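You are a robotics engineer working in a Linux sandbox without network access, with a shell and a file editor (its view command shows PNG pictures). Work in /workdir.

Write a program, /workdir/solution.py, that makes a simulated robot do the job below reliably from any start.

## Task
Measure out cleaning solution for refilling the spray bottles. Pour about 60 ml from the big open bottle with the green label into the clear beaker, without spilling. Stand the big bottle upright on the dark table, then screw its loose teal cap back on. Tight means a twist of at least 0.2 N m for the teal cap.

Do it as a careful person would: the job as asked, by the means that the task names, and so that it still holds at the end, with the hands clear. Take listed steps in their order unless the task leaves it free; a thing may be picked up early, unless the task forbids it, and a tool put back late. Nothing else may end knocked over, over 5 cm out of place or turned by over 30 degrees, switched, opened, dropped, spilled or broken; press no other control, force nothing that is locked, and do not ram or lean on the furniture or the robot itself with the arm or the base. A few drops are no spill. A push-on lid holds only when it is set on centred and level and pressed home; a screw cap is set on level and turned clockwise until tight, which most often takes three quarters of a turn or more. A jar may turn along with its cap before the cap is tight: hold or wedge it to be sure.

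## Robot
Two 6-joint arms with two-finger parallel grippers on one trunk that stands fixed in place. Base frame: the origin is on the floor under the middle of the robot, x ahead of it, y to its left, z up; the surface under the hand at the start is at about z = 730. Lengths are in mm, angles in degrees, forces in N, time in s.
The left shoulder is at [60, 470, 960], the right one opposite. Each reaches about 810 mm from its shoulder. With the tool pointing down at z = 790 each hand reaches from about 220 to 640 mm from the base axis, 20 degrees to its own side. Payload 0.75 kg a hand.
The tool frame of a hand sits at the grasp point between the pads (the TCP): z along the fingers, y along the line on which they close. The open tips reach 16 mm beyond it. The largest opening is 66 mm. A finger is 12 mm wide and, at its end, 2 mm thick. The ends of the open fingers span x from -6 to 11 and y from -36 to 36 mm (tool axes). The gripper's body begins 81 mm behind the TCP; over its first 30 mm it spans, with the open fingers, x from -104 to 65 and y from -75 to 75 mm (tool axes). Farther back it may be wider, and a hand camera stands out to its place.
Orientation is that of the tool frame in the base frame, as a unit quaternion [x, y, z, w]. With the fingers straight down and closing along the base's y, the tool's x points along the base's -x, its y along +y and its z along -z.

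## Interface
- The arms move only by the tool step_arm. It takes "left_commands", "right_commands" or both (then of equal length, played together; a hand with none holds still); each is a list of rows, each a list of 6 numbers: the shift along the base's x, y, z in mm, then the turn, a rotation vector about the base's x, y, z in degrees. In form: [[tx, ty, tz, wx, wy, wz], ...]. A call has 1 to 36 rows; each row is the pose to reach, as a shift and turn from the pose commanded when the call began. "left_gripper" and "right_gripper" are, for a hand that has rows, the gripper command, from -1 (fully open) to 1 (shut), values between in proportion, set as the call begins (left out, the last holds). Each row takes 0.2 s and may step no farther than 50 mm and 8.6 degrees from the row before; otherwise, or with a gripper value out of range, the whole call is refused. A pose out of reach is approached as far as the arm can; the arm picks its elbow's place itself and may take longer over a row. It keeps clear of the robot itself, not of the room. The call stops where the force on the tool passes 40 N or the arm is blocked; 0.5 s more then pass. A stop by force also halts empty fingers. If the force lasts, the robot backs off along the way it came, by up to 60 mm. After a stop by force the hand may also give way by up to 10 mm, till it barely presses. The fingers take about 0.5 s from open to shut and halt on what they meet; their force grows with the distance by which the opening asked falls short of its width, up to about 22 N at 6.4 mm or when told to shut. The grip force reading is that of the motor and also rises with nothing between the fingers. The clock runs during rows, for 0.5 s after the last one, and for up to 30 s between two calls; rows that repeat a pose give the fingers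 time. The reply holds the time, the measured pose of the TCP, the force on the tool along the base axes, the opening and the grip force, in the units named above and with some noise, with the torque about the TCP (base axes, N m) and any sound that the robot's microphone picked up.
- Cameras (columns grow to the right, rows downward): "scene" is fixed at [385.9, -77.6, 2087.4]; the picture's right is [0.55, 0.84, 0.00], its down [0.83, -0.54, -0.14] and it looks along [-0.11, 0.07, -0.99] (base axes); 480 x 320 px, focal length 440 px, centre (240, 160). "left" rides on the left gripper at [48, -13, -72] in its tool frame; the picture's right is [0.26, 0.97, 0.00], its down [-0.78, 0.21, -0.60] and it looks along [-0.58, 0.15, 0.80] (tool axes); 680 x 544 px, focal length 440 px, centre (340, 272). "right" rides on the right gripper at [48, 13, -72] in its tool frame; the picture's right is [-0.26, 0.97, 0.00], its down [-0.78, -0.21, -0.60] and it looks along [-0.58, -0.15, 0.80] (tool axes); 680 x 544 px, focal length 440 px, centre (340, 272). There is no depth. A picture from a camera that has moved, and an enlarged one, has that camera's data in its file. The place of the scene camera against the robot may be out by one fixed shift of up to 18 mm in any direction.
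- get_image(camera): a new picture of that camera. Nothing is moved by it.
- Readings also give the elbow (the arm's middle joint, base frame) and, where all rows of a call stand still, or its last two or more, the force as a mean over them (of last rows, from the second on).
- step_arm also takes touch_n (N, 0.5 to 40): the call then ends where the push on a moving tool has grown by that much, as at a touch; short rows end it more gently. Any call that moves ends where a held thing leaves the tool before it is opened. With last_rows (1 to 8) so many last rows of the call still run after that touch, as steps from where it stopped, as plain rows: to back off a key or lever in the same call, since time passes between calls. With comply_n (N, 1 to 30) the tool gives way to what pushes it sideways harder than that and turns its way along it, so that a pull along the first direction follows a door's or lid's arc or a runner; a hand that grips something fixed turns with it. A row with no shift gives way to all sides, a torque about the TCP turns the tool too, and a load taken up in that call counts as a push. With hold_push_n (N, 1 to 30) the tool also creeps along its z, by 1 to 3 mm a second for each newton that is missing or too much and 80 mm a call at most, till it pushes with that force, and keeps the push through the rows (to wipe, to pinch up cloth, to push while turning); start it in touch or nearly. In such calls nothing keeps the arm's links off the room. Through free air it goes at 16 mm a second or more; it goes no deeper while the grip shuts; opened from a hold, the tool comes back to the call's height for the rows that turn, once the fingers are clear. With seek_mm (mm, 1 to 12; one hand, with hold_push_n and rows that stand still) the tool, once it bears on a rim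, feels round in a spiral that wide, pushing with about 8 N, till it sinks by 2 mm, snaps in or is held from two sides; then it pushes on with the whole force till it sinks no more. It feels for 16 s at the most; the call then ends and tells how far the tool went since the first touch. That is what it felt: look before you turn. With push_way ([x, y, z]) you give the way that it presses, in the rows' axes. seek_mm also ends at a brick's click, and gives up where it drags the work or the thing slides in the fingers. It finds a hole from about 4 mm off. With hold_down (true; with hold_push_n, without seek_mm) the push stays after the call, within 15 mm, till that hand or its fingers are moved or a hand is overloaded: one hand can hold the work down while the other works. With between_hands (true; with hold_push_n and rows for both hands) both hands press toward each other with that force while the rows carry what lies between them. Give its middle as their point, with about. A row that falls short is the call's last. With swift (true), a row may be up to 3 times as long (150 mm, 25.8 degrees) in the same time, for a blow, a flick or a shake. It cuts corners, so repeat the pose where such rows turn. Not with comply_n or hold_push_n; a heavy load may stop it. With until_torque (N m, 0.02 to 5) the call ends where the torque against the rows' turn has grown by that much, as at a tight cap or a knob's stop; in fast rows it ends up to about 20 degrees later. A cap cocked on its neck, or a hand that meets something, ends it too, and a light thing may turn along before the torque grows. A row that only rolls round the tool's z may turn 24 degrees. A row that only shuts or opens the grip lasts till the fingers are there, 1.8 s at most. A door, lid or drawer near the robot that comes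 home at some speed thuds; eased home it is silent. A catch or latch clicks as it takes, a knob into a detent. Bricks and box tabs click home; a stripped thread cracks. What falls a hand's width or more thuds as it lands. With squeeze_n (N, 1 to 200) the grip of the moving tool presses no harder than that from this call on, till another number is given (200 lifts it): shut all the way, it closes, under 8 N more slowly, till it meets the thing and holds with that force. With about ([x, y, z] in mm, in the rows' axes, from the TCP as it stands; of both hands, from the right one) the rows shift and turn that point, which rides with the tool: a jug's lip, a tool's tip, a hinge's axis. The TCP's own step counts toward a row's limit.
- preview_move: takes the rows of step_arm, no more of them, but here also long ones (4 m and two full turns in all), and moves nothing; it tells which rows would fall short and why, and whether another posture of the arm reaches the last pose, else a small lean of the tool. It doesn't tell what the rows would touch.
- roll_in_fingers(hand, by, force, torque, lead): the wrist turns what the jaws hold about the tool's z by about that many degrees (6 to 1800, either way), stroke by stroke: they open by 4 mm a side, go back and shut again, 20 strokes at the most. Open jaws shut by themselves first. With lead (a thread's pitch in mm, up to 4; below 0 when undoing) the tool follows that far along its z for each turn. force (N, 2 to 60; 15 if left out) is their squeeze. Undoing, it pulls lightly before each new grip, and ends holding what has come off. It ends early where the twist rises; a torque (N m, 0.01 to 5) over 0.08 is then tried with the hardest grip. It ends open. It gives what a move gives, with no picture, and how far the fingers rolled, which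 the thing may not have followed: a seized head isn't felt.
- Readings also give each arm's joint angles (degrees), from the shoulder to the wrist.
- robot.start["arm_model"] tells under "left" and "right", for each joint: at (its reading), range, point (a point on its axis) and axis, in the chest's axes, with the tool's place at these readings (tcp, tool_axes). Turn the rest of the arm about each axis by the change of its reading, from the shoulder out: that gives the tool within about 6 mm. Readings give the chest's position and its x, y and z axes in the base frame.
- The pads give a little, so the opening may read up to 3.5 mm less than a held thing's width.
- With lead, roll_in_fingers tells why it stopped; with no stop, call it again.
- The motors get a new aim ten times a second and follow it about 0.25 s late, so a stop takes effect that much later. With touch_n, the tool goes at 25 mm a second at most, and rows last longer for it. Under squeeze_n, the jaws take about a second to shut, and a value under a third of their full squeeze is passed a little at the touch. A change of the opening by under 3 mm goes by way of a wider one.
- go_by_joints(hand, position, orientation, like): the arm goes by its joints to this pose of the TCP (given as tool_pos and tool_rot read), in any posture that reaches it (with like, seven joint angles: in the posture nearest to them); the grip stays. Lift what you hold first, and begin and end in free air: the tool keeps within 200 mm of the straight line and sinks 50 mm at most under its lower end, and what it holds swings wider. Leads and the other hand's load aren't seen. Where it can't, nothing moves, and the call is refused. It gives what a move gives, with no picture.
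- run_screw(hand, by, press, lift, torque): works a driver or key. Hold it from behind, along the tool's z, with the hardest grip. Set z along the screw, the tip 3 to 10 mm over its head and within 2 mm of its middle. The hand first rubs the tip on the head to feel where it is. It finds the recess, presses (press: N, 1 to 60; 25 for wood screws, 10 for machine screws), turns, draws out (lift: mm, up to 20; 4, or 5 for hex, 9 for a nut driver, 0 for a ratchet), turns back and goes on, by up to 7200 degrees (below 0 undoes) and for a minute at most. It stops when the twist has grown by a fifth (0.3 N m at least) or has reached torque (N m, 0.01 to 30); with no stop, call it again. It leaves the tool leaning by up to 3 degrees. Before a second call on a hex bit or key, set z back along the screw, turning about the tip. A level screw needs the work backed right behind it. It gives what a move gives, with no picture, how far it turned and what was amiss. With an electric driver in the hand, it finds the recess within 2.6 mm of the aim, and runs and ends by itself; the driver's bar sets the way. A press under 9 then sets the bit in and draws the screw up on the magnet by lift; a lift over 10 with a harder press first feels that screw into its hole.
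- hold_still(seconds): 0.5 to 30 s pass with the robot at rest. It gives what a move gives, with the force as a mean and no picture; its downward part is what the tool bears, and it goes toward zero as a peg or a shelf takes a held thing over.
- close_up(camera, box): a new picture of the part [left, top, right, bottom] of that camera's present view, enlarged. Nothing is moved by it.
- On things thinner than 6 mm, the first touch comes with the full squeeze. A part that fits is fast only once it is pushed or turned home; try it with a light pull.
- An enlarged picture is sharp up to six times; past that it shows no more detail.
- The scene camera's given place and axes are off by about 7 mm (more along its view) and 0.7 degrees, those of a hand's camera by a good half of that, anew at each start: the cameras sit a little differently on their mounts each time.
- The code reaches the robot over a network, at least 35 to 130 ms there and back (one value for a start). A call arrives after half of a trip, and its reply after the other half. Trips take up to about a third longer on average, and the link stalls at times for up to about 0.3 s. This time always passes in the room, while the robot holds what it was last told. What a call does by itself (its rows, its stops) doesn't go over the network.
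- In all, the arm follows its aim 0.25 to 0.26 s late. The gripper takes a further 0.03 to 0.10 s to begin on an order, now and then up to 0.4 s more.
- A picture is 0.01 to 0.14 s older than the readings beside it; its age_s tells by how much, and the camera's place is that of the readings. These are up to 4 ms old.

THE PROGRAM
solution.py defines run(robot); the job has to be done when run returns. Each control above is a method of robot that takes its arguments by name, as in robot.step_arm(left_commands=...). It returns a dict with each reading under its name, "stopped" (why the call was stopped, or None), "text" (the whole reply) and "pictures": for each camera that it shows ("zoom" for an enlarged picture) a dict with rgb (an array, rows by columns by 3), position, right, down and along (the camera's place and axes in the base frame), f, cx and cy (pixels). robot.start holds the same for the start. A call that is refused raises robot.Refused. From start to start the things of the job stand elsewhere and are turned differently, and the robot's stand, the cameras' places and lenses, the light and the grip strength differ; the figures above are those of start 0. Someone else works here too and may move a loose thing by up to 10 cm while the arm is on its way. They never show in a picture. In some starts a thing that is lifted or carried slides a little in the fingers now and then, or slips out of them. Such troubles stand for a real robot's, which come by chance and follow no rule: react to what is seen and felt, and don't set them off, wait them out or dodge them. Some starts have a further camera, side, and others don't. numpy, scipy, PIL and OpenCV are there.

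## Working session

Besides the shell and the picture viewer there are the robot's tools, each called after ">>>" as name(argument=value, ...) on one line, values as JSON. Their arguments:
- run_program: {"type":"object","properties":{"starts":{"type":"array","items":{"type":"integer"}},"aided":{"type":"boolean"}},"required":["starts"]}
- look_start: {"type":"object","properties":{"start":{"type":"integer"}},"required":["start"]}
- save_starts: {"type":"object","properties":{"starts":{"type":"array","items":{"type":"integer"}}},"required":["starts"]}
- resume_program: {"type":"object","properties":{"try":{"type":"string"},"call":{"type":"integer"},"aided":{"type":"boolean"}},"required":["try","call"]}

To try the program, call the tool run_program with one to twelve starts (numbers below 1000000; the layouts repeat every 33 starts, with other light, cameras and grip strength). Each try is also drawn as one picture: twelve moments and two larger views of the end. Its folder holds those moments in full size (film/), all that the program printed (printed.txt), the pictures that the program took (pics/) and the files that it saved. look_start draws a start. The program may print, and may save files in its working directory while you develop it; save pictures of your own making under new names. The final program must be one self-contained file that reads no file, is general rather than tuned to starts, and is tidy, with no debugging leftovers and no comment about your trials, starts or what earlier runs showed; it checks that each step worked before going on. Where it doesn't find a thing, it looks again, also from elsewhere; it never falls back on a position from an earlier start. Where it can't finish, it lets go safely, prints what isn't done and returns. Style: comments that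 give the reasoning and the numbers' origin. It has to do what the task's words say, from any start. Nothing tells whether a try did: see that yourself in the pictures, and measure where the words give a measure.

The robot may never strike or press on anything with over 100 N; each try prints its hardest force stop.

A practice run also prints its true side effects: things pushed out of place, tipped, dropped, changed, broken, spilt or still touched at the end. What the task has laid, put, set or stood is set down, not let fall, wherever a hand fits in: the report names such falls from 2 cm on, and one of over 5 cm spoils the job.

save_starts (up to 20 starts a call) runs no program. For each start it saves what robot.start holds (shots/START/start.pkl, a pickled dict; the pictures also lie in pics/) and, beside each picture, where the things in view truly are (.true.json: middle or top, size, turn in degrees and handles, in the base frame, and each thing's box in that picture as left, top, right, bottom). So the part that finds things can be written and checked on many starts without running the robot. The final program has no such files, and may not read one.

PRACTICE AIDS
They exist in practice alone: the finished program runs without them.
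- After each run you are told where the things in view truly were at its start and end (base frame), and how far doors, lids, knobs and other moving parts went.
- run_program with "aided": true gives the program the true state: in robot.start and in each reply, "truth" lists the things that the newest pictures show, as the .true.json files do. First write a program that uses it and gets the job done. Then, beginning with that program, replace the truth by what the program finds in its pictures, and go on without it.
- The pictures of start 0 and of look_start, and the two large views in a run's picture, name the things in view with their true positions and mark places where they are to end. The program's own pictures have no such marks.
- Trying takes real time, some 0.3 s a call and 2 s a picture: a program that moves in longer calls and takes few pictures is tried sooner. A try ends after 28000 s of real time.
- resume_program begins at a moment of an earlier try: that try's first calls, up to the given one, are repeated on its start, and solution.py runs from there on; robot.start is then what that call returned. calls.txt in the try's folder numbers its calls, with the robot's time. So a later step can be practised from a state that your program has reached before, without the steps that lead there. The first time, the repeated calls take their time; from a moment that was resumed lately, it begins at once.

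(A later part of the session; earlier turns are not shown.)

```bash
cd /workdir && cat src/10_geometry.py src/15_things.py src/20_arm.py
```

```text
import time
from contextlib import suppress
from copy import copy
from functools import cached_property
from itertools import product

import cv2
import numpy as np
from scipy.optimize import least_squares
from scipy.spatial.distance import cdist
from scipy.spatial.transform import Rotation

TABLE_Z = 730.0            # given in the task
UP = np.array([0.0, 0.0, 1.0])
HANDS = ("left", "right")


class Failure(Exception):
    """A step could not be done."""


class Stopped(Failure):
    """An arm was stopped on its way."""


# ---------------------------------------------------------------- geometry

def turn(vector):
    """Rotation matrix of a rotation vector in degrees."""
    return cv2.Rodrigues(np.radians(np.asarray(vector, float)))[0]


def turn_vector(matrix):
    return np.degrees(Rotation.from_matrix(matrix).as_rotvec())


def unit(vector):
    vector = np.asarray(vector, float)
    return vector / (np.linalg.norm(vector, axis=-1, keepdims=True) + 1e-12)


def heading(yaw):
    """Level unit vector, yaw degrees to the left of straight ahead."""
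    return np.array([np.cos(np.radians(yaw)), np.sin(np.radians(yaw)), 0.0])


def bearing(vector):
    return float(np.degrees(np.arctan2(vector[1], vector[0])))


def tool_axes(yaw, pitch):
    """Fingers towards yaw and pitch degrees below level, closing along a level line, the
    camera on the lower (or, pointing down, the rear) side."""
    z = heading(yaw) * np.cos(np.radians(pitch)) - UP * np.sin(np.radians(pitch))
    y = heading(yaw + 90)
    return np.column_stack([np.cross(y, z), y, z])


def above(place, height):
    """The point that high over the table at a place."""
    return np.array([place[0], place[1], TABLE_Z + height])


class View:
    """A picture with its pinhole camera; the rows of axes are right, down and along."""

    def __init__(self, picture, position=None, axes=None):
        self.picture = picture
        self.rgb = picture["rgb"]
        self.f = picture["f"]
        # The given centre counts from the picture's corner, arrays from a pixel's middle.
        self.centre = np.array([picture["cx"], picture["cy"]]) - 0.5
        if position is None:
            position = picture["position"]
            u, _, v = np.linalg.svd([picture["right"], picture["down"], picture["along"]])
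            axes = u @ v
        self.position, self.axes = np.array(position, float), axes
        self.hidden = np.zeros(self.rgb.shape[:2], bool)       # by the camera's own fingers

    def project(self, points):
        local = (np.asarray(points, float) - self.position) @ self.axes.T
        return self.centre + self.f * local[..., :2] / np.maximum(local[..., 2:], 1e-3)

    def rays(self, pixels):
        flat = (np.asarray(pixels, float) - self.centre) / self.f
        return np.concatenate([flat, np.ones_like(flat[..., :1])], -1) @ self.axes

    def on_plane(self, pixels, z):
        rays = self.rays(pixels)
        return self.position + rays * (z - self.position[2]) / rays[..., 2:]

    def inside(self, pixels, margin=0):
        size = np.array(self.rgb.shape[1::-1])
        return ((pixels >= margin) & (pixels <= size - 1 - margin)).all(-1)

    @cached_property
    def steep(self):
        """Where the view looks down by over 25 degrees; flatter rays show the table too foreshortened."""
        rays = self.rays(np.mgrid[:self.rgb.shape[0], :self.rgb.shape[1]][::-1].transpose(1, 2, 0))
        return unit(rays)[..., 2] < -np.sin(np.radians(25))

    def shows(self, pixels, margin=0):
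        return self.inside(pixels, margin) & (sample(self.hidden.view(np.uint8), pixels) == 0)

    def box(self, point, radius):
        """The box for a close-up of a ball round the point, within the picture and at most six times."""
        size = np.array(self.rgb.shape[1::-1])
        half = self.f * radius / max((point - self.position) @ self.axes[2], 1.0)
        half = size * np.clip(half / size[1], 1 / 12, 1 / 2)
        middle = np.clip(self.project(point), half, size - half)
        return np.concatenate([middle - half, middle + half])


def sample(image, pixels):
    """The image's values at fractional pixels, in the shape of the pixels' array."""
    flat = np.asarray(pixels, np.float32).reshape(-1, 2)
    count = len(flat)
    grid = np.resize(flat, (count // 1024 + 1, 1024, 2))     # remap wants sides under 32767
    values = cv2.remap(image, grid, None, cv2.INTER_LINEAR, borderMode=cv2.BORDER_REPLICATE)
    return values.reshape(-1, *image.shape[2:])[:count].reshape(pixels.shape[:-1] + image.shape[2:])


def blur(image, sigma):
    return cv2.GaussianBlur(image, (0, 0), sigma)


# ---------------------------------------------------------------- the things of the job

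PLATE_X, PLATE_TOP = 185.0, 860.0          # the front edge of the plate that carries the arms (measured)


class Shape:
    """A round thing, as convex parts whose outlines show. A part lists (radius, height) from the
    thing's foot up, as measured in close-ups; a single pair is a ring."""

    def __init__(self, name, *parts):
        self.name, self.parts = name, [np.array(part, float) for part in parts]
        self.radius, self.height = np.vstack(self.parts).max(0)

    def mesh(self, count=12):
        """Points on the surface, in rings at most 25 mm apart."""
        profile = np.vstack(self.parts)
        profile = profile[profile[:, 1].argsort()]
        heights = np.linspace(0, self.height, int(self.height / 25) + 2)
        return rings(zip(np.interp(heights, profile[:, 1], profile[:, 0]), heights), count)

    def outline(self, view, foot, axes):
        """Points in space, evenly spread along each part's outline in this view, and their normals there."""
        points, normals, spacing = [], [], self.radius / 13
        for part in self.parts:
            mesh = foot + rings(part, 90) @ axes.T
            hull = cv2.convexHull(view.project(mesh).astype(np.float32), returnPoints=False).ravel()
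            corners = mesh[np.append(hull, hull[0])]
            lengths = np.append(0, np.linalg.norm(np.diff(corners, axis=0), axis=1).cumsum())
            here, next_ = (np.column_stack([np.interp(np.arange(0, lengths[-1] - 0.2, spacing) + ahead, lengths, row)
                                            for row in corners.T]) for ahead in (0, 0.2))
            points.append(here)
            normals.append(unit(view.project(next_) - view.project(here)) @ [[0, -1], [1, 0]])
        return np.vstack(points), np.vstack(normals)


def rings(profile, count):
    angles = np.linspace(0, 2 * np.pi, count, endpoint=False)
    return np.vstack([np.column_stack([r * np.cos(angles), r * np.sin(angles), 0 * angles + z]) for r, z in profile])


NECK = Shape("bottle's neck", [(11.9, 142.4), (11.2, 152.2), (10.7, 155.5)])
BOTTLE = Shape("bottle", [(30, 0), (32, 3), (32, 116), (31, 122), (29, 127), (25, 132), (20, 136), (15, 138)],
               *NECK.parts)
HEAD = Shape("bottle's head", [(32, 112)] + list(BOTTLE.parts[0][2:]), *NECK.parts, NECK.parts[0][-1:])
BEAKER = Shape("beaker", [(33.5, 1), (35, 95)], [(33.5, 1)], [(35, 95)])
CAP = Shape("cap", [(12.8, 0), (13, 13.4), (10.1, 24), (9.3, 25.2)])


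# ---------------------------------------------------------------- the arms

JOINTS = [0, 1, 3, 4, 5, 6]      # the third of the seven readings is no joint on this arm
# The wrist is singular when straight, so rows can't lead from one of these postures to the other.
OVERHAND = np.array([45.0, 20, 0, 70, 0, 90, 0])       # wrist bent down
SIDEWAYS = np.array([45.0, 30, 0, 120, 0, -45, 0])     # wrist bent up
# Command minus reading (degrees) of a joint that has just moved up or down: friction and sag,
# measured on this type of arm. They are only first values, each move corrects them.
LAG_UP = np.array([0.16, -0.2, 0, 0.0, 0.1, 0.1, 0.1])
LAG_DOWN = np.array([-0.13, -2.4, 0, -0.75, -0.1, -0.2, -0.1])
ROW_MM, ROW_DEG, MAX_ROWS = 48.0, 8.3, 36              # just under step_arm's limits
STRETCHED = 12.0                                       # the elbow's reading when the arm is straight
WRIST_BEHIND = 200.0                                   # from the arm model
WRIST_RADIUS, LINK_RADIUS = 32.0, 45.0                 # measured in pictures


def block(*spans):
    """Points that fill a box, at most 25 mm apart."""
    return np.stack(np.meshgrid(*[np.linspace(a, b, int(abs(b - a) / 25) + 2) for a, b in spans]), -1).reshape(-1, 3)


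# The open hand in the tool frame, from the given spans and pictures of it: the fingers' ends, their
# roots, their rail, the stalk on one side of that and the camera on the other.
FINGER_ENDS = np.vstack([block((-6, 11), (33 * side, 38 * side), (-8, 16)) for side in (-1, 1)])
HAND = np.vstack([FINGER_ENDS] + [block((-33, 25), (38 * side, 60 * side), (-65, -42)) for side in (-1, 1)]
                 + [block((-40, 35), (-75, 75), (-111, -81)), block((-104, -60), (-28, 28), (-111, -81)),
                    block((25, 75), (-35, 35), (-105, -58))])


class Arm:
    """One arm: its kinematics, the errors of its readings, and moves that make up for friction.
    Poses are (position, axes) and are true ones, unless said otherwise."""

    def __init__(self, body, hand):
        self.body, self.hand = body, hand
        start = body.robot.start
        model = start["arm_model"][hand]
        chest, chest_axes = np.array(start["chest position"]), np.array(start["chest axes"])
        self.model_at = np.array(model["at"])
        self.limits = np.array(model["range"])
        self.points = chest + np.array(model["point"]) @ chest_axes
        self.joint_axes = unit(np.array(model["axis"]) @ chest_axes)
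        self.model_tcp = chest + np.array(model["tcp"]) @ chest_axes
        self.model_axes = Rotation.from_matrix((np.array(model["tool_axes"]) @ chest_axes).T).as_matrix()
        self.shoulder = self.points[1]
        self.offsets = np.zeros(7)                     # true angle minus reading
        self.base_shift = np.zeros(3)                  # true place of the arm minus the model's
        position, axes = self.read_pose()
        camera = View(start["pictures"][hand])
        self.camera_place = (camera.position - position) @ axes      # in the tool frame
        self.camera_axes = self.given_camera_axes = camera.axes @ axes
        self.lag_up, self.lag_down = LAG_UP.copy(), LAG_DOWN.copy()
        self.command = self.angles()
        self.roll_sign = np.sign(self.joint_axes[6] @ self.model_axes[:, 2])
        self.grasp = None                              # while the fingers are shut on something
        self.slid = 0.0                                # how far that has slid down in them

    def forward(self, angles):
        """Pose and Jacobian (per degree) of the arm model at these angles."""
        axes, shift = np.eye(3), np.zeros(3)
        spins, pivots = np.zeros((7, 3)), np.zeros((7, 3))
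        for j in JOINTS:
            spins[j], pivots[j] = axes @ self.joint_axes[j], axes @ self.points[j] + shift
            axes = axes @ turn(self.joint_axes[j] * (angles[j] - self.model_at[j]))
            shift = pivots[j] - axes @ self.points[j]
        position = axes @ self.model_tcp + shift
        jacobian = np.vstack([np.radians(np.cross(spins, position - pivots)).T, spins.T])
        return position, axes @ self.model_axes, jacobian

    def inverse(self, position, axes, like):
        """Angles at which the arm model has this pose, by damped Newton steps, or None."""
        angles = np.array(like, float)
        weights = np.array([1, 1, 1, 3, 3, 3.0])       # a degree counts as 3 mm
        for _ in range(40):
            now, now_axes, jacobian = self.forward(angles)
            error = np.concatenate([position - now, turn_vector(axes @ now_axes.T)]) * weights
            if np.linalg.norm(error) < 0.02:
                return angles
            jacobian = jacobian * weights[:, None]
            step = jacobian.T @ np.linalg.solve(jacobian @ jacobian.T + 0.01 * np.eye(6), error)
            angles += step * min(1.0, 20 / np.abs(step).max())
        return None

    def solve(self, position, axes, like):
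        """Readings at which the tool truly has this pose, in the posture of like, or None."""
        angles = self.inverse(position - self.base_shift, axes, like + self.offsets)
        if angles is None:
            return None
        angles = angles - self.offsets
        angles[6] = (angles[6] + 180) % 360 - 180
        within = (self.limits[:, 0] <= angles) & (angles <= self.limits[:, 1])
        return angles if within[JOINTS].all() and angles[3] > STRETCHED and angles[5] * like[5] > 0 else None

    def ease(self, angles, loaded):
        """How far the arm is from trouble, on the scale of millimetres of room: from its limits, from
        the wrist's singular point, and from a straight elbow. With that, the shoulder's friction is read
        as 40 N and stops a lift in free air: under 68 degrees if the bottle is held out sideways."""
        spare = np.minimum(angles - self.limits[:, 0], self.limits[:, 1] - angles)[JOINTS].min()
        return min(4 * spare, 2 * (abs(angles[5]) - 8), angles[3] - (63 if loaded and angles[5] < 0 else 52))

    def solid(self, angles):
        """The arm as balls: their middles and radii."""
        position, axes = self.pose(angles)
        elbow = self.points[3]
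        for j in (1, 0):
            spin = turn(self.joint_axes[j] * (angles[j] - self.model_at[j]))
            elbow = self.points[j] + spin @ (elbow - self.points[j])
        wrist = position - WRIST_BEHIND * axes[:, 2]
        links = np.vstack([np.linspace(position - 140 * axes[:, 2], wrist, 3),
                           np.linspace(wrist, elbow, 10), np.linspace(elbow, self.shoulder, 8)])
        radii = np.repeat([0, WRIST_RADIUS, LINK_RADIUS], [len(HAND), 5, len(links) - 5])
        return np.vstack([position + HAND @ axes.T, links]), radii

    @property
    def other(self):
        return next(arm for arm in self.body.arms.values() if arm is not self)

    def read(self, name):
        return self.body.readings[self.hand + "_" + name]

    def read_pose(self):
        return np.array(self.read("tool_pos")), Rotation.from_quat(self.read("tool_rot")).as_matrix()

    def angles(self, picture=None):
        """The joints' readings, refined by the tool's pose, which is read more finely; a picture of
        this hand states its camera's axes more finely still."""
        coarse = np.array(self.read("joint angles"))
        position, axes, jacobian = self.forward(coarse)
        read_position, read_axes = self.read_pose()
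        rounding = [2.0] * 3 + [4.0] * 3               # variances, as multiples of the joints'
        if picture is not None:
            read_axes, rounding = View(picture).axes.T @ self.given_camera_axes, [2.0] * 3 + [0.1] * 3
        error = np.concatenate([read_position - position, turn_vector(read_axes @ axes.T)])
        return coarse + jacobian.T @ np.linalg.solve(jacobian @ jacobian.T + np.diag(rounding), error)

    def pose(self, angles=None):
        position, axes, _ = self.forward((self.angles() if angles is None else angles) + self.offsets)
        return position + self.base_shift, axes

    def view(self, picture, angles=None):
        """A picture of this hand's camera, with the camera's true place."""
        position, axes = self.pose(self.angles(picture) if angles is None else angles)
        return View(picture, position + axes @ self.camera_place, self.camera_axes @ axes.T)

    def look(self, point=None, radius=None):
        """A new view; given a point, a close-up of the ball of this radius round it."""
        if point is None:
            picture = self.call("get_image", camera=self.hand)["pictures"][self.hand]
        else:
            whole = self.view(self.body.robot.start["pictures"][self.hand], self.angles())
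            picture = self.body.close_up(self.hand, whole.box(point, radius))
        view = self.view(picture)
        view.hidden = finger_mask(self, picture, self.read("width"))
        return view

    def call(self, control, **arguments):
        return self.body.call(control, **arguments)

    def send(self, commands, hold=1, grip=None, **options):
        """Play commanded joint angles as rows, in as many calls as it takes."""
        commands = list(commands) + [commands[-1]] * hold
        poses = [self.forward(angles)[:2] for angles in [self.command] + commands]
        rows = []
        for (before, before_axes), (after, after_axes), first, last in zip(
                poses, poses[1:], [self.command] + commands, commands):
            parts = int(max(np.linalg.norm(after - before) / ROW_MM, np.abs(last - first).max() / ROW_DEG,
                            np.linalg.norm(turn_vector(after_axes @ before_axes.T)) / ROW_DEG)) + 1
            rows += [first + (last - first) * (k + 1) / parts for k in range(parts)]
        if grip is not None:
            options[self.hand + "_gripper"] = grip
        while rows:
            origin, origin_axes, _ = self.forward(self.command)
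            poses = [self.forward(angles)[:2] for angles in rows[:MAX_ROWS]]
            options[self.hand + "_commands"] = [
                np.concatenate([position - origin, turn_vector(axes @ origin_axes.T)]).tolist()
                for position, axes in poses]
            reply = self.call("step_arm", **options)
            self.command, rows = rows[:MAX_ROWS][-1], rows[MAX_ROWS:]
            self.check_stop(reply)

    def check_stop(self, reply):
        if reply["stopped"] or "out of reach" in reply["text"]:
            self.command = self.angles()               # a stop sets it to the measured pose
            note("STOP", self.hand, len(self.body.robot.log) - 1, self.angles(), reply["stopped"])
            raise Stopped("the %s arm was stopped: %s" % (self.hand, reply["stopped"] or "out of reach"))

    @property
    def sag(self):
        """The lead at which a joint's spring just bears its load."""
        return (self.lag_up + self.lag_down) / 2

    def jump(self, position, axes, posture):
        """Go to a pose by the joints, through free air, where only their friction can stop the arm.
        That happens by chance, and so does a refusal to find a way; so it is asked again."""
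        angles = self.solve(position, axes, posture)
        if angles is None:
            raise Failure("the %s arm can't reach %s" % (self.hand, np.round(position)))
        command = np.clip(angles + self.sag, *self.limits.T)
        aim, aim_axes, _ = self.forward(command)
        for tries_left in range(4, -1, -1):
            try:
                reply = self.call("go_by_joints", hand=self.hand, position=aim.tolist(), like=command.tolist(),
                                  orientation=Rotation.from_matrix(aim_axes).as_quat().tolist())
                self.command = command
                return self.check_stop(reply)
            except Failure as failure:
                note("jump", failure)
                if not tries_left:
                    raise

    def follow(self, poses, free=True):
        """Go through the poses, one a row. Each joint's command leads by its lag for the way in which
        it is to move. In free air, a joint that ends short or beyond shows how that lag has changed."""
        angles = begin = self.angles()
        lead, way, commands = self.sag, np.zeros(7), []
        for position, axes in poses:
            target = self.solve(position, axes, angles)
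            if target is None or np.abs(target - angles).max() > 90:
                raise Failure("the %s arm can't reach %s" % (self.hand, np.round(position)))
            moves = (np.abs(target - angles) > 0.02) & (np.abs(target - begin) > 0.08)
            way = np.where(moves, np.sign(target - angles), way)
            lead = np.where(moves, np.where(way > 0, self.lag_up, self.lag_down), lead)
            # A stretched arm lifts by half a degree a row at most: speed adds to the shoulder's friction.
            parts = 1 + max(int(2 * (angles[1] - target[1])), 0) * (angles[3] < 95)
            commands += list(np.linspace(angles, target, parts + 1)[1:] + lead)
            angles = target
        self.send(commands)
        if free:
            # Moves under a degree end at random, as the joints stick and slip by some tenths.
            error = 0.7 * np.clip(angles - self.angles(), -1.5, 1.5) * (np.abs(angles - begin) > 1)
            self.lag_up += error * np.where(way > 0, 1, 0.5)       # half is put down to the sag
            self.lag_down = np.minimum(self.lag_down + error * np.where(way < 0, 1, 0.5), self.lag_up)

    def move(self, position, axes=None, step=20.0):
        """Go in a straight line, step mm a row. Friction may keep the arm under its aim or stop it there:
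        it then goes on. A stop above the aim means that it has met something."""
        axes = self.pose()[1] if axes is None else axes
        for _ in range(4):
            try:
                self.follow(line(self.pose(), (position, axes), step, 6))
            except Stopped:
                if self.pose()[0][2] > position[2]:
                    raise
            else:
                if self.pose()[0][2] > position[2] - 9:
                    return
            step = min(step, 6)
        raise Failure("the %s arm doesn't get up to %s" % (self.hand, np.round(position)))

    def shift(self, by, step=20.0):
        self.move(self.pose()[0] + by, step=step)

    def centre(self, position):
        """Bring the tool's axis within a millimetre of a position, if the joints let it. Their
        smallest slip is about 0.3 degrees, which is that little only at the wrist's short lever."""
        for _ in range(4):
            now, axes, jacobian = self.forward(self.angles() + self.offsets)
            error = (position - self.base_shift - now) @ axes[:, :2]
            if np.linalg.norm(error) < 1:
                break
            levers = axes[:, :2].T @ jacobian[:3, 4:6]
            change = np.clip(np.linalg.solve(levers, error), -1.5, 1.5)
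            needed = np.abs(change) * np.linalg.norm(levers, axis=0) > 0.6
            command = self.angles() + self.sag
            command[4:6] += needed * (change + 0.15 * np.sign(change))
            self.send([command])

    def press(self, place, axes, firmness):
        """Go down at a place till the tool stays firmness mm over its aim (each is worth about 1 N).
        False if it gets 15 mm under the place first."""
        aim = self.pose()[0]
        for _ in range(40):
            now = self.pose()[0]
            if now[2] - aim[2] > firmness or now[2] < place[2] - 15:
                break
            aim = np.append(aim[:2] + 0.5 * (place[:2] - now[:2]), aim[2] - 3)
            self.follow([(aim, axes)], free=False)
        return now[2] - aim[2] > firmness

    def roll(self, degrees, step=8.0, hold=0):
        """Turn about the tool's z with the last joint alone."""
        change = np.zeros(7)
        change[6] = degrees * self.roll_sign
        count = int(abs(degrees) / step) + 1
        self.send([self.command + change * (k + 1) / count for k in range(count)], hold=hold)

    def rolled(self):
        """The last joint's reading, counted about the tool's z."""
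        return self.angles()[6] * self.roll_sign

    def relax(self):
        """Take the strain off the joints: under strain they creep, and spring when the grip opens."""
        self.send([self.angles() + self.sag])

    def set_grip(self, command):
        self.send([self.command], hold=3, grip=command)
        return self.read("width")


def line(first, last, step, step_deg):
    """Poses along a straight line, without the first."""
    shift, spin = last[0] - first[0], turn_vector(last[1] @ first[1].T)
    count = int(max(np.linalg.norm(shift) / step, np.linalg.norm(spin) / step_deg)) + 1
    return [(first[0] + shift * k / count, turn(spin * k / count) @ first[1]) for k in range(1, count + 1)]


class Body:
    """The robot with its latest readings, its arms and its scene camera."""

    def __init__(self, robot):
        self.robot = robot
        self.readings = dict(robot.start)
        self.arms = {hand: Arm(self, hand) for hand in HANDS}
        self.scene = View(robot.start["pictures"]["scene"])

    def call(self, control, **arguments):
        try:
            reply = getattr(self.robot, control)(**arguments)
        except self.robot.Refused as refusal:
            raise Failure("%s was refused: %s" % (control, refusal))
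        self.readings.update(reply)
        return reply

    def scene_view(self, picture):
        return View(picture, self.scene.position, self.scene.axes)

    def look(self, point, radius):
        """The scene camera's close-up of the ball of this radius round a point."""
        return self.scene_view(self.close_up("scene", self.scene.box(point, radius)))

    def close_up(self, camera, box):
        return self.call("close_up", camera=camera, box=[int(round(side)) for side in box])["pictures"]["zoom"]
```

```bash
cd /workdir && cat src/40_survey.py src/50_finding.py src/55_outline.py src/85_cap.py
```

```text
# ---------------------------------------------------------------- looking over the table

# x, y, z, yaw and pitch of the left tool (the right one's are mirrored). Together they show every
# spot in reach from three sides or more, and move all joints. The tips stay 200 mm over the table.
LOOKOUTS = [(380, 380, 1000, 35, 100), (380, 330, 1080, -20, 95), (330, 300, 1050, -90, 105),
            (470, 250, 990, -80, 95), (380, 130, 1010, -10, 92), (420, 200, 1020, -150, 100),
            (400, 120, 950, -40, 80), (330, 120, 950, -110, 115), (400, 420, 1000, 10, 80)]


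def park(arm):
    """Fingers down in front of the shoulder, where the arm hides little and is in no one's way."""
    arm.jump(np.array([300, arm.shoulder[1], 1100]), tool_axes(0, 90), OVERHAND)


def scene_tiles(body):
    """The scene camera's whole view in nine close-ups, three times as sharp."""
    height, width = body.scene.rgb.shape[:2]
    return [body.close_up("scene", np.array([i, j, i + 1, j + 1]) * ([width / 3, height / 3] * 2))
            for i in range(3) for j in range(3)]


def tour(arm, lookouts):
    """Shots (arm, readings, picture) from the lookouts."""
    side, shots = np.sign(arm.shoulder[1]), []
    for x, y, z, yaw, pitch in lookouts:
        pose = np.array([x, side * y, z]), tool_axes(side * yaw, pitch)
        if arm.solve(*pose, OVERHAND) is not None:
            arm.jump(*pose, OVERHAND)
            arm.call("hold_still", seconds=0.5)
            picture = arm.look().picture
            shots.append((arm, arm.angles(picture), picture))
    park(arm)
    return shots


def shot_view(arm, angles, picture):
    view = arm.view(picture, angles)
    view.hidden = finger_mask(arm, picture, arm.read("width"))
    return view
# ---------------------------------------------------------------- finding the things

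PLAN_GRID = plan_points(np.mgrid[:PLAN_SHAPE[0], :PLAN_SHAPE[1]][::-1].transpose(1, 2, 0))
IN_REACH = (PLAN_GRID[..., 0] > PLATE_X) & (np.hypot(PLAN_GRID[..., 0], PLAN_GRID[..., 1]) < 790) & (abs(PLAN_GRID[..., 1]) < 530)


def teal(colours):
    """The cap has 1.5 to 4 times as much green as red, the table 0.85 times."""
    red, green, blue = np.moveaxis(colours, -1, 0)
    return (green > red + 0.2) & (blue > red + 0.1) & (blue < green + 0.1)


def greenness(colours):
    """0.1 on the table and on clear or white things, 0.4 on the solution, more on the label. A warm
    or cold cast leaves it alone."""
    return 2 * colours[..., 1] - colours[..., 0] - colours[..., 2]


class Survey:
    """What a set of views shows. Glare, shadows and what stands in front differ from view to view,
    so a thing is where all views, laid on the plane at its height, agree."""

    def __init__(self, views):
        self.views, self.colours, self.tables = [], [], []
        for view in views:
            colours = log_colours(view)
            plan, seen = to_plan(view, colours)
            # The table is brown, dark, and most of what is in reach.
            brown = plan[seen & IN_REACH & (plan[..., 0] > plan[..., 2] + 0.2) & (plan[..., 1] < np.log(150))]
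            if len(brown) > 2000:
                self.views.append(view)
                self.colours.append(colours)
                self.tables.append(np.median(brown, 0))

    def vote(self, masks, height):
        """For each spot at this height: in how many views the mask is set, and how many show it."""
        votes, count = np.zeros(PLAN_SHAPE, np.float32), np.zeros(PLAN_SHAPE, np.float32)
        for view, mask in zip(self.views, masks):
            plan, seen = to_plan(view, mask.astype(np.float32), TABLE_Z + height)
            votes += plan * seen
            count += seen
        return votes, count

    def share(self, masks, height):
        """The share of the views in which the mask is set; one view alone can't make it more than half."""
        votes, count = self.vote(masks, height)
        return votes / np.maximum(count, 2)

    def blob(self, masks, heights, radius, allowed):
        """The place that the masks fill out to this radius and not far beyond, with a score up to 1."""
        share = np.min([self.share(masks, height) for height in heights], 0)
        full = (share > 0.7).astype(np.float32)
        beyond = (2.5 ** 2 * disc_mean(full, 2.5 * radius) - 1.7 ** 2 * disc_mean(full, 1.7 * radius)) / (2.5 ** 2 - 1.7 ** 2)
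        return peak(disc_mean(share, radius) - 3 * beyond, allowed)

    def bottle(self, allowed):
        masks = [greenness(colours - table) > 0.17 for colours, table in zip(self.colours, self.tables)]
        return self.blob(masks, (15, 65), 29, allowed)

    def cap(self, allowed):
        return self.blob([teal(colours) for colours in self.colours], (4, 14), 11, allowed)

    def beaker(self, allowed):
        """Clear as it is, it shows as two rings: its rim and its foot."""
        score = 0
        for radius, height in BEAKER.parts[0]:
            field, count = np.zeros(PLAN_SHAPE, np.complex64), np.zeros(PLAN_SHAPE, np.float32)
            for view, colours in zip(self.views, self.colours):
                plan, seen = to_plan(view, colours.mean(2), TABLE_Z + height)
                slope = cv2.Sobel(plan, -1, 1, 0) + 1j * cv2.Sobel(plan, -1, 0, 1)
                # Squaring makes dark-to-light and light-to-dark edges alike; the marbling stays under 0.3.
                field += seen * slope ** 2 / (np.abs(slope) ** 2 + 0.3 ** 2)
                count += seen
            field /= np.maximum(count, 2)
            rows, columns = np.mgrid[-28:29, -28:29]
            ring = np.exp(-(np.hypot(rows, columns) - radius / PLAN_MM) ** 2 / 2)
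            ring = ring * np.exp(2j * np.arctan2(rows, columns)) / ring.sum()
            score = score + np.sqrt(np.maximum(
                cv2.filter2D(field.real, -1, ring.real) + cv2.filter2D(field.imag, -1, ring.imag), 0)) / 2
        return peak(score ** 2, allowed)

    def ground(self):
        """Plans of the table, of what lies or stands on it, and of what stands tall."""
        others, things = [], []
        for colours, table in zip(self.colours, self.tables):
            change = colours - table
            light = change.mean(2)
            others.append((light > 0.3) | (np.abs(change - light[..., None]).max(2) > 0.13))
            # Glare is light too, but has no sharp edges.
            sharp = np.hypot(cv2.Sobel(colours, -1, 1, 0), cv2.Sobel(colours, -1, 0, 1)).max(2) > 0.5
            things.append(cv2.morphologyEx((others[-1] & widen(sharp, 4)).view(np.uint8), cv2.MORPH_CLOSE, disc(5)))
        votes, count = self.vote(others, 0)
        bare = ((votes < 0.4 * count) & (count >= 2) & (PLAN_GRID[..., 0] > PLATE_X)).view(np.uint8)
        _, labels, sizes, _ = cv2.connectedComponentsWithStats(cv2.morphologyEx(bare, cv2.MORPH_OPEN, disc(10)))
        table = np.zeros(PLAN_SHAPE, np.uint8)
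        if len(sizes) > 1:
            largest = (labels == 1 + sizes[1:, cv2.CC_STAT_AREA].argmax()).view(np.uint8)
            cv2.fillConvexPoly(table, cv2.convexHull(cv2.findNonZero(largest)), 1)
        table = ~widen(table == 0, 5)
        # A clear bottle shows little of its wall, but its foot and, straight over that, its head.
        feet, heads = (disc_mean(self.share(things, height), 6) > 0.68 for height in (2, 88))
        tall = widen(heads & widen(feet & table, 3), 8)
        # Flat things show in nearly all views; glare, and what stands in front, in up to two thirds.
        return table, tall | widen(disc_mean(votes / np.maximum(count, 2), 8) > 0.78, 2), tall


def disc(radius):
    return cv2.getStructuringElement(cv2.MORPH_ELLIPSE, (2 * int(radius) + 1,) * 2)


def widen(mask, pixels):
    return cv2.dilate(mask.view(np.uint8), disc(pixels)) > 0


def disc_mean(plan, radius):
    kernel = disc(radius / PLAN_MM).astype(np.float32)
    return cv2.filter2D(plan, -1, kernel / kernel.sum())


def peak(score, allowed):
    score = np.where(allowed, score, -1)
    row, column = np.unravel_index(score.argmax(), score.shape)
    return plan_points([column, row]), float(score[row, column])


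def near(place, radius):
    return np.linalg.norm(PLAN_GRID[..., :2] - place[:2], axis=-1) < radius


# ---------------------------------------------------------------- fitting outlines

def edge_field(view, shape):
    """Each pixel's edge as a vector of twice its angle, so that dark-to-light and light-to-dark count
    alike, and of length up to 1, so that a faint edge of glass counts nearly as much as a shadow's."""
    image = log_colours(view, 1.0)
    if shape is CAP:               # its colour tells it from its shadow and from the fingers
        image = np.clip(image[..., 1:2] - image[..., :1], 0, 0.5)
    slope = np.atleast_3d(cv2.Sobel(image, -1, 1, 0) + 1j * cv2.Sobel(image, -1, 0, 1)) / 8
    power = (np.abs(slope) ** 2).sum(2)
    grain = 0.05 ** 2 if shape is CAP else max(6 * np.median(power), 0.015 ** 2)
    field = (slope ** 2).sum(2) / (power + grain) * ~view.hidden
    return np.dstack([field.real, field.imag]).astype(np.float32)


def fit_outline(views, shape, foot, reach, axes=np.eye(3)):
    """Shift the shape, by up to reach (three lengths along its axes), till its outline lies on edges
    in all views. Returns its foot, and the share of its outline that edges bear out."""
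    fields = [edge_field(view, shape) for view in views]
    reach = np.array(reach, float)
    while True:
        spacing = reach.max() / 6
        shifts = np.stack(np.meshgrid(*[spacing * np.arange(-n, n + 1) for n in np.ceil(reach / spacing - 0.01)]), -1)
        shifts = shifts.reshape(-1, 3) @ axes.T
        score, count, last = np.zeros(len(shifts)), 0, spacing < 0.25
        for view, field in zip(views, fields):
            points, normals = shape.outline(view, foot, axes)
            seen = view.shows(view.project(points), 2)
            if seen.any():
                points, (across, down) = points[seen], normals[seen].T
                size = view.f / np.median((points - view.position) @ view.axes[2])      # pixels a millimetre
                edges = sample(blur(field, np.clip(0.5 * spacing * size, 0.7, 12)), view.project(points + shifts[:, None]))
                score += edges[..., 0] @ (across ** 2 - down ** 2) + edges[..., 1] @ (2 * across * down)
                count += len(points)
        foot = foot + shifts[score.argmax()]
        if last:
            return foot, score.max() / max(count, 30)
        reach = np.minimum(reach, 2 * spacing)


def tab_bearing(view, foot):
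    """The line from the flip lid's hinge to its tab: there the cap's outline bulges, by 1 and 2 mm."""
    points, normals = CAP.outline(view, foot, np.eye(3))
    size = view.f / np.linalg.norm(foot - view.position)
    normals *= np.sign(((view.project(points) - view.project(points.mean(0))) * normals).sum(1))[:, None]
    pixels = view.project(points)[:, None] + size * np.linspace(-1, 3, 17)[:, None] * normals[:, None]
    colours = log_colours(view)
    tint = np.clip(sample(colours[..., 1] - colours[..., 0], pixels), 0, 0.3)
    bearings = np.arctan2(*(points - foot)[:, 1::-1].T)
    bulge = tint.sum(1)[view.shows(pixels).all(1)]
    return np.degrees(np.angle((bulge - bulge.mean()) @ np.exp(2j * bearings[view.shows(pixels).all(1)]))) / 2


# ---------------------------------------------------------------- capping

NECK_GAP = 50.0                # a held cap this far over the neck leaves the camera a view of it
# Measured: a centred cap sinks 8.6 mm over the neck before the thread, whose pitch is 3 mm, takes it.
SINK, THREAD_PITCH = 8.6, 3.0
ROLL_LIMIT = 168.0             # of the last joint, with some degrees to spare
# 0.2 N m are asked for. The twist grows by 0.015 N m a degree once the cap is home, and the
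# fingers slip at about 0.5. One reading is up to 0.08 off, so it must be higher than a mean of five.
TIGHT_NM, SURELY_NM = 0.34, 0.26


def turning_rooms(table, turner):
    """For a hand to bring the cap down on the bottle's neck."""
    for gap in (NECK_GAP, -SINK - THREAD_PITCH):
        pose = Pinch(turner, CAP, tool_axes(0, 90)).pose(table.places[BOTTLE] + (BOTTLE.height + gap) * UP)
        yield from table.rooms(turner, [pose], OVERHAND, [BOTTLE, CAP])


def upright(arm):
    """The tool's axes turned straight down."""
    return tool_axes(bearing(arm.pose()[1][:, 1]) - 90, 90)


def cap_in_hand(arm):
    """The held cap's foot in the tool frame."""
    position, axes = arm.pose()
    expected = Pinch.POINT + [0, 0, Pinch.HEIGHTS[CAP]]
    foot, support = fit_outline([arm.look()], CAP, position + axes @ expected, (6, 2, 6), axes * [-1, 1, -1])
    note("held", len(arm.body.robot.log) - 1, (foot - position) @ axes - expected, support)
    if support < SURE:
        raise Failure("the cap doesn't sit level in the fingers")
    return (foot - position) @ axes * [1, 0, 1]        # the fingers centre it between them


def find_neck(table, pinch):
    """Bring the held cap over the neck, and wind the wrist back for screwing. Returns the neck's top,
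    seen from two opposite sides, which cancels the errors of the hand's camera."""
    arm, foot = pinch.arm, table.places[BOTTLE]
    arm.move(*Pinch(arm, CAP, upright(arm)).pose(foot + (BOTTLE.height + NECK_GAP) * UP))
    views = []
    for rolled in (10, -ROLL_LIMIT):
        arm.roll(rolled - arm.rolled(), hold=1)
        pinch.check_hold()
        views.append(arm.look(foot + 150 * UP, 26))
        views[-1].hidden |= widen(teal(log_colours(views[-1])), 6)
    return table.locate(BOTTLE, views, foot, (9, 9, 6), NECK) + BOTTLE.height * UP


def seat_cap(pinch, neck):
    """Lower the cap lightly; True once it has sunk over the neck, on which it has about 1 mm of play.
    Slid along the rim it would tip in the fingers, so it is lifted and tried again, on a spiral."""
    arm = pinch.arm
    inward = bearing(arm.shoulder - neck)
    for k in range(12):
        # Pressing pushes the hand 1.5 mm outward. The golden angle spreads the tries evenly.
        aside = 0.75 * heading(inward) + np.sqrt(k) * heading(inward + 137.5 * (k - 1))
        held, axes = cap_in_hand(arm), upright(arm)
        on_rim = neck + aside - axes @ held
        arm.move(on_rim + 14 * UP, axes, step=8)
        arm.move(on_rim + 4 * UP, axes, step=3)
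        arm.centre(on_rim)
        note("over neck", k, on_rim - arm.pose()[0])
        arm.press(on_rim, axes, 5)
        note("pressed", arm.pose()[0] - on_rim)
        pinch.check_hold()
        if on_rim[2] - arm.pose()[0][2] > 0.6 * SINK:
            return True
        arm.move(on_rim + 25 * UP, axes, step=5)
        pinch.check_hold()
    return False


def regrip(pinch, neck):
    """Take the cap anew half a turn back, where the fingers again miss its tab and its hinge."""
    arm = pinch.arm
    arm.relax()
    arm.set_grip(-0.3)
    arm.roll(-180)
    slid = arm.pose()[0][2] - pinch.pose(neck - (SINK + THREAD_PITCH) * UP)[0][2]
    note("slid", slid)
    if slid > 4:
        arm.shift(-slid * UP, step=3)
    pinch.close()


def screw_cap(pinch, neck):
    """Turn clockwise till the twist has grown enough over that of the free thread. A cap that jams
    within three quarters of a turn is cocked: it is turned back and lifted, and the answer is False."""
    arm, position = pinch.arm, pinch.arm.pose()[0]
    twists, turned, firmness = [], 0.0, 2
    for _ in range(24):
        # Light pressure starts the thread, and the hand follows it down.
        with suppress(Stopped):
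            arm.press(position, upright(arm), firmness)
        for _ in range(6):
            free = np.median(twists[:12]) if len(twists) > 3 else 0.1
            step = 5 if twists and twists[-1] > free + 0.06 else 15
            with suppress(Stopped):
                if arm.rolled() + step > ROLL_LIMIT:
                    regrip(pinch, neck)
                arm.roll(step, step=8.1, hold=1)
                turned += step
            twists.append(np.array(arm.read("torque")) @ -arm.pose()[1][:, 2])
            note("turn", turned, twists[-1], arm.pose()[0] - position, arm.read("width"), firmness)
            pinch.check_hold()
            if twists[-1] > free + TIGHT_NM or (len(twists) > 5 and np.mean(twists[-5:]) > free + SURELY_NM):
                if turned > 270:
                    return True
                arm.roll(-turned)
                arm.shift(30 * UP, step=5)
                return False
        if turned > 270 and min(twists[-4:]) > free + 0.06:
            firmness = min(firmness + 6, 26)       # the bottle turns along: press it harder on the table
    raise Failure("the cap doesn't get tight")
```

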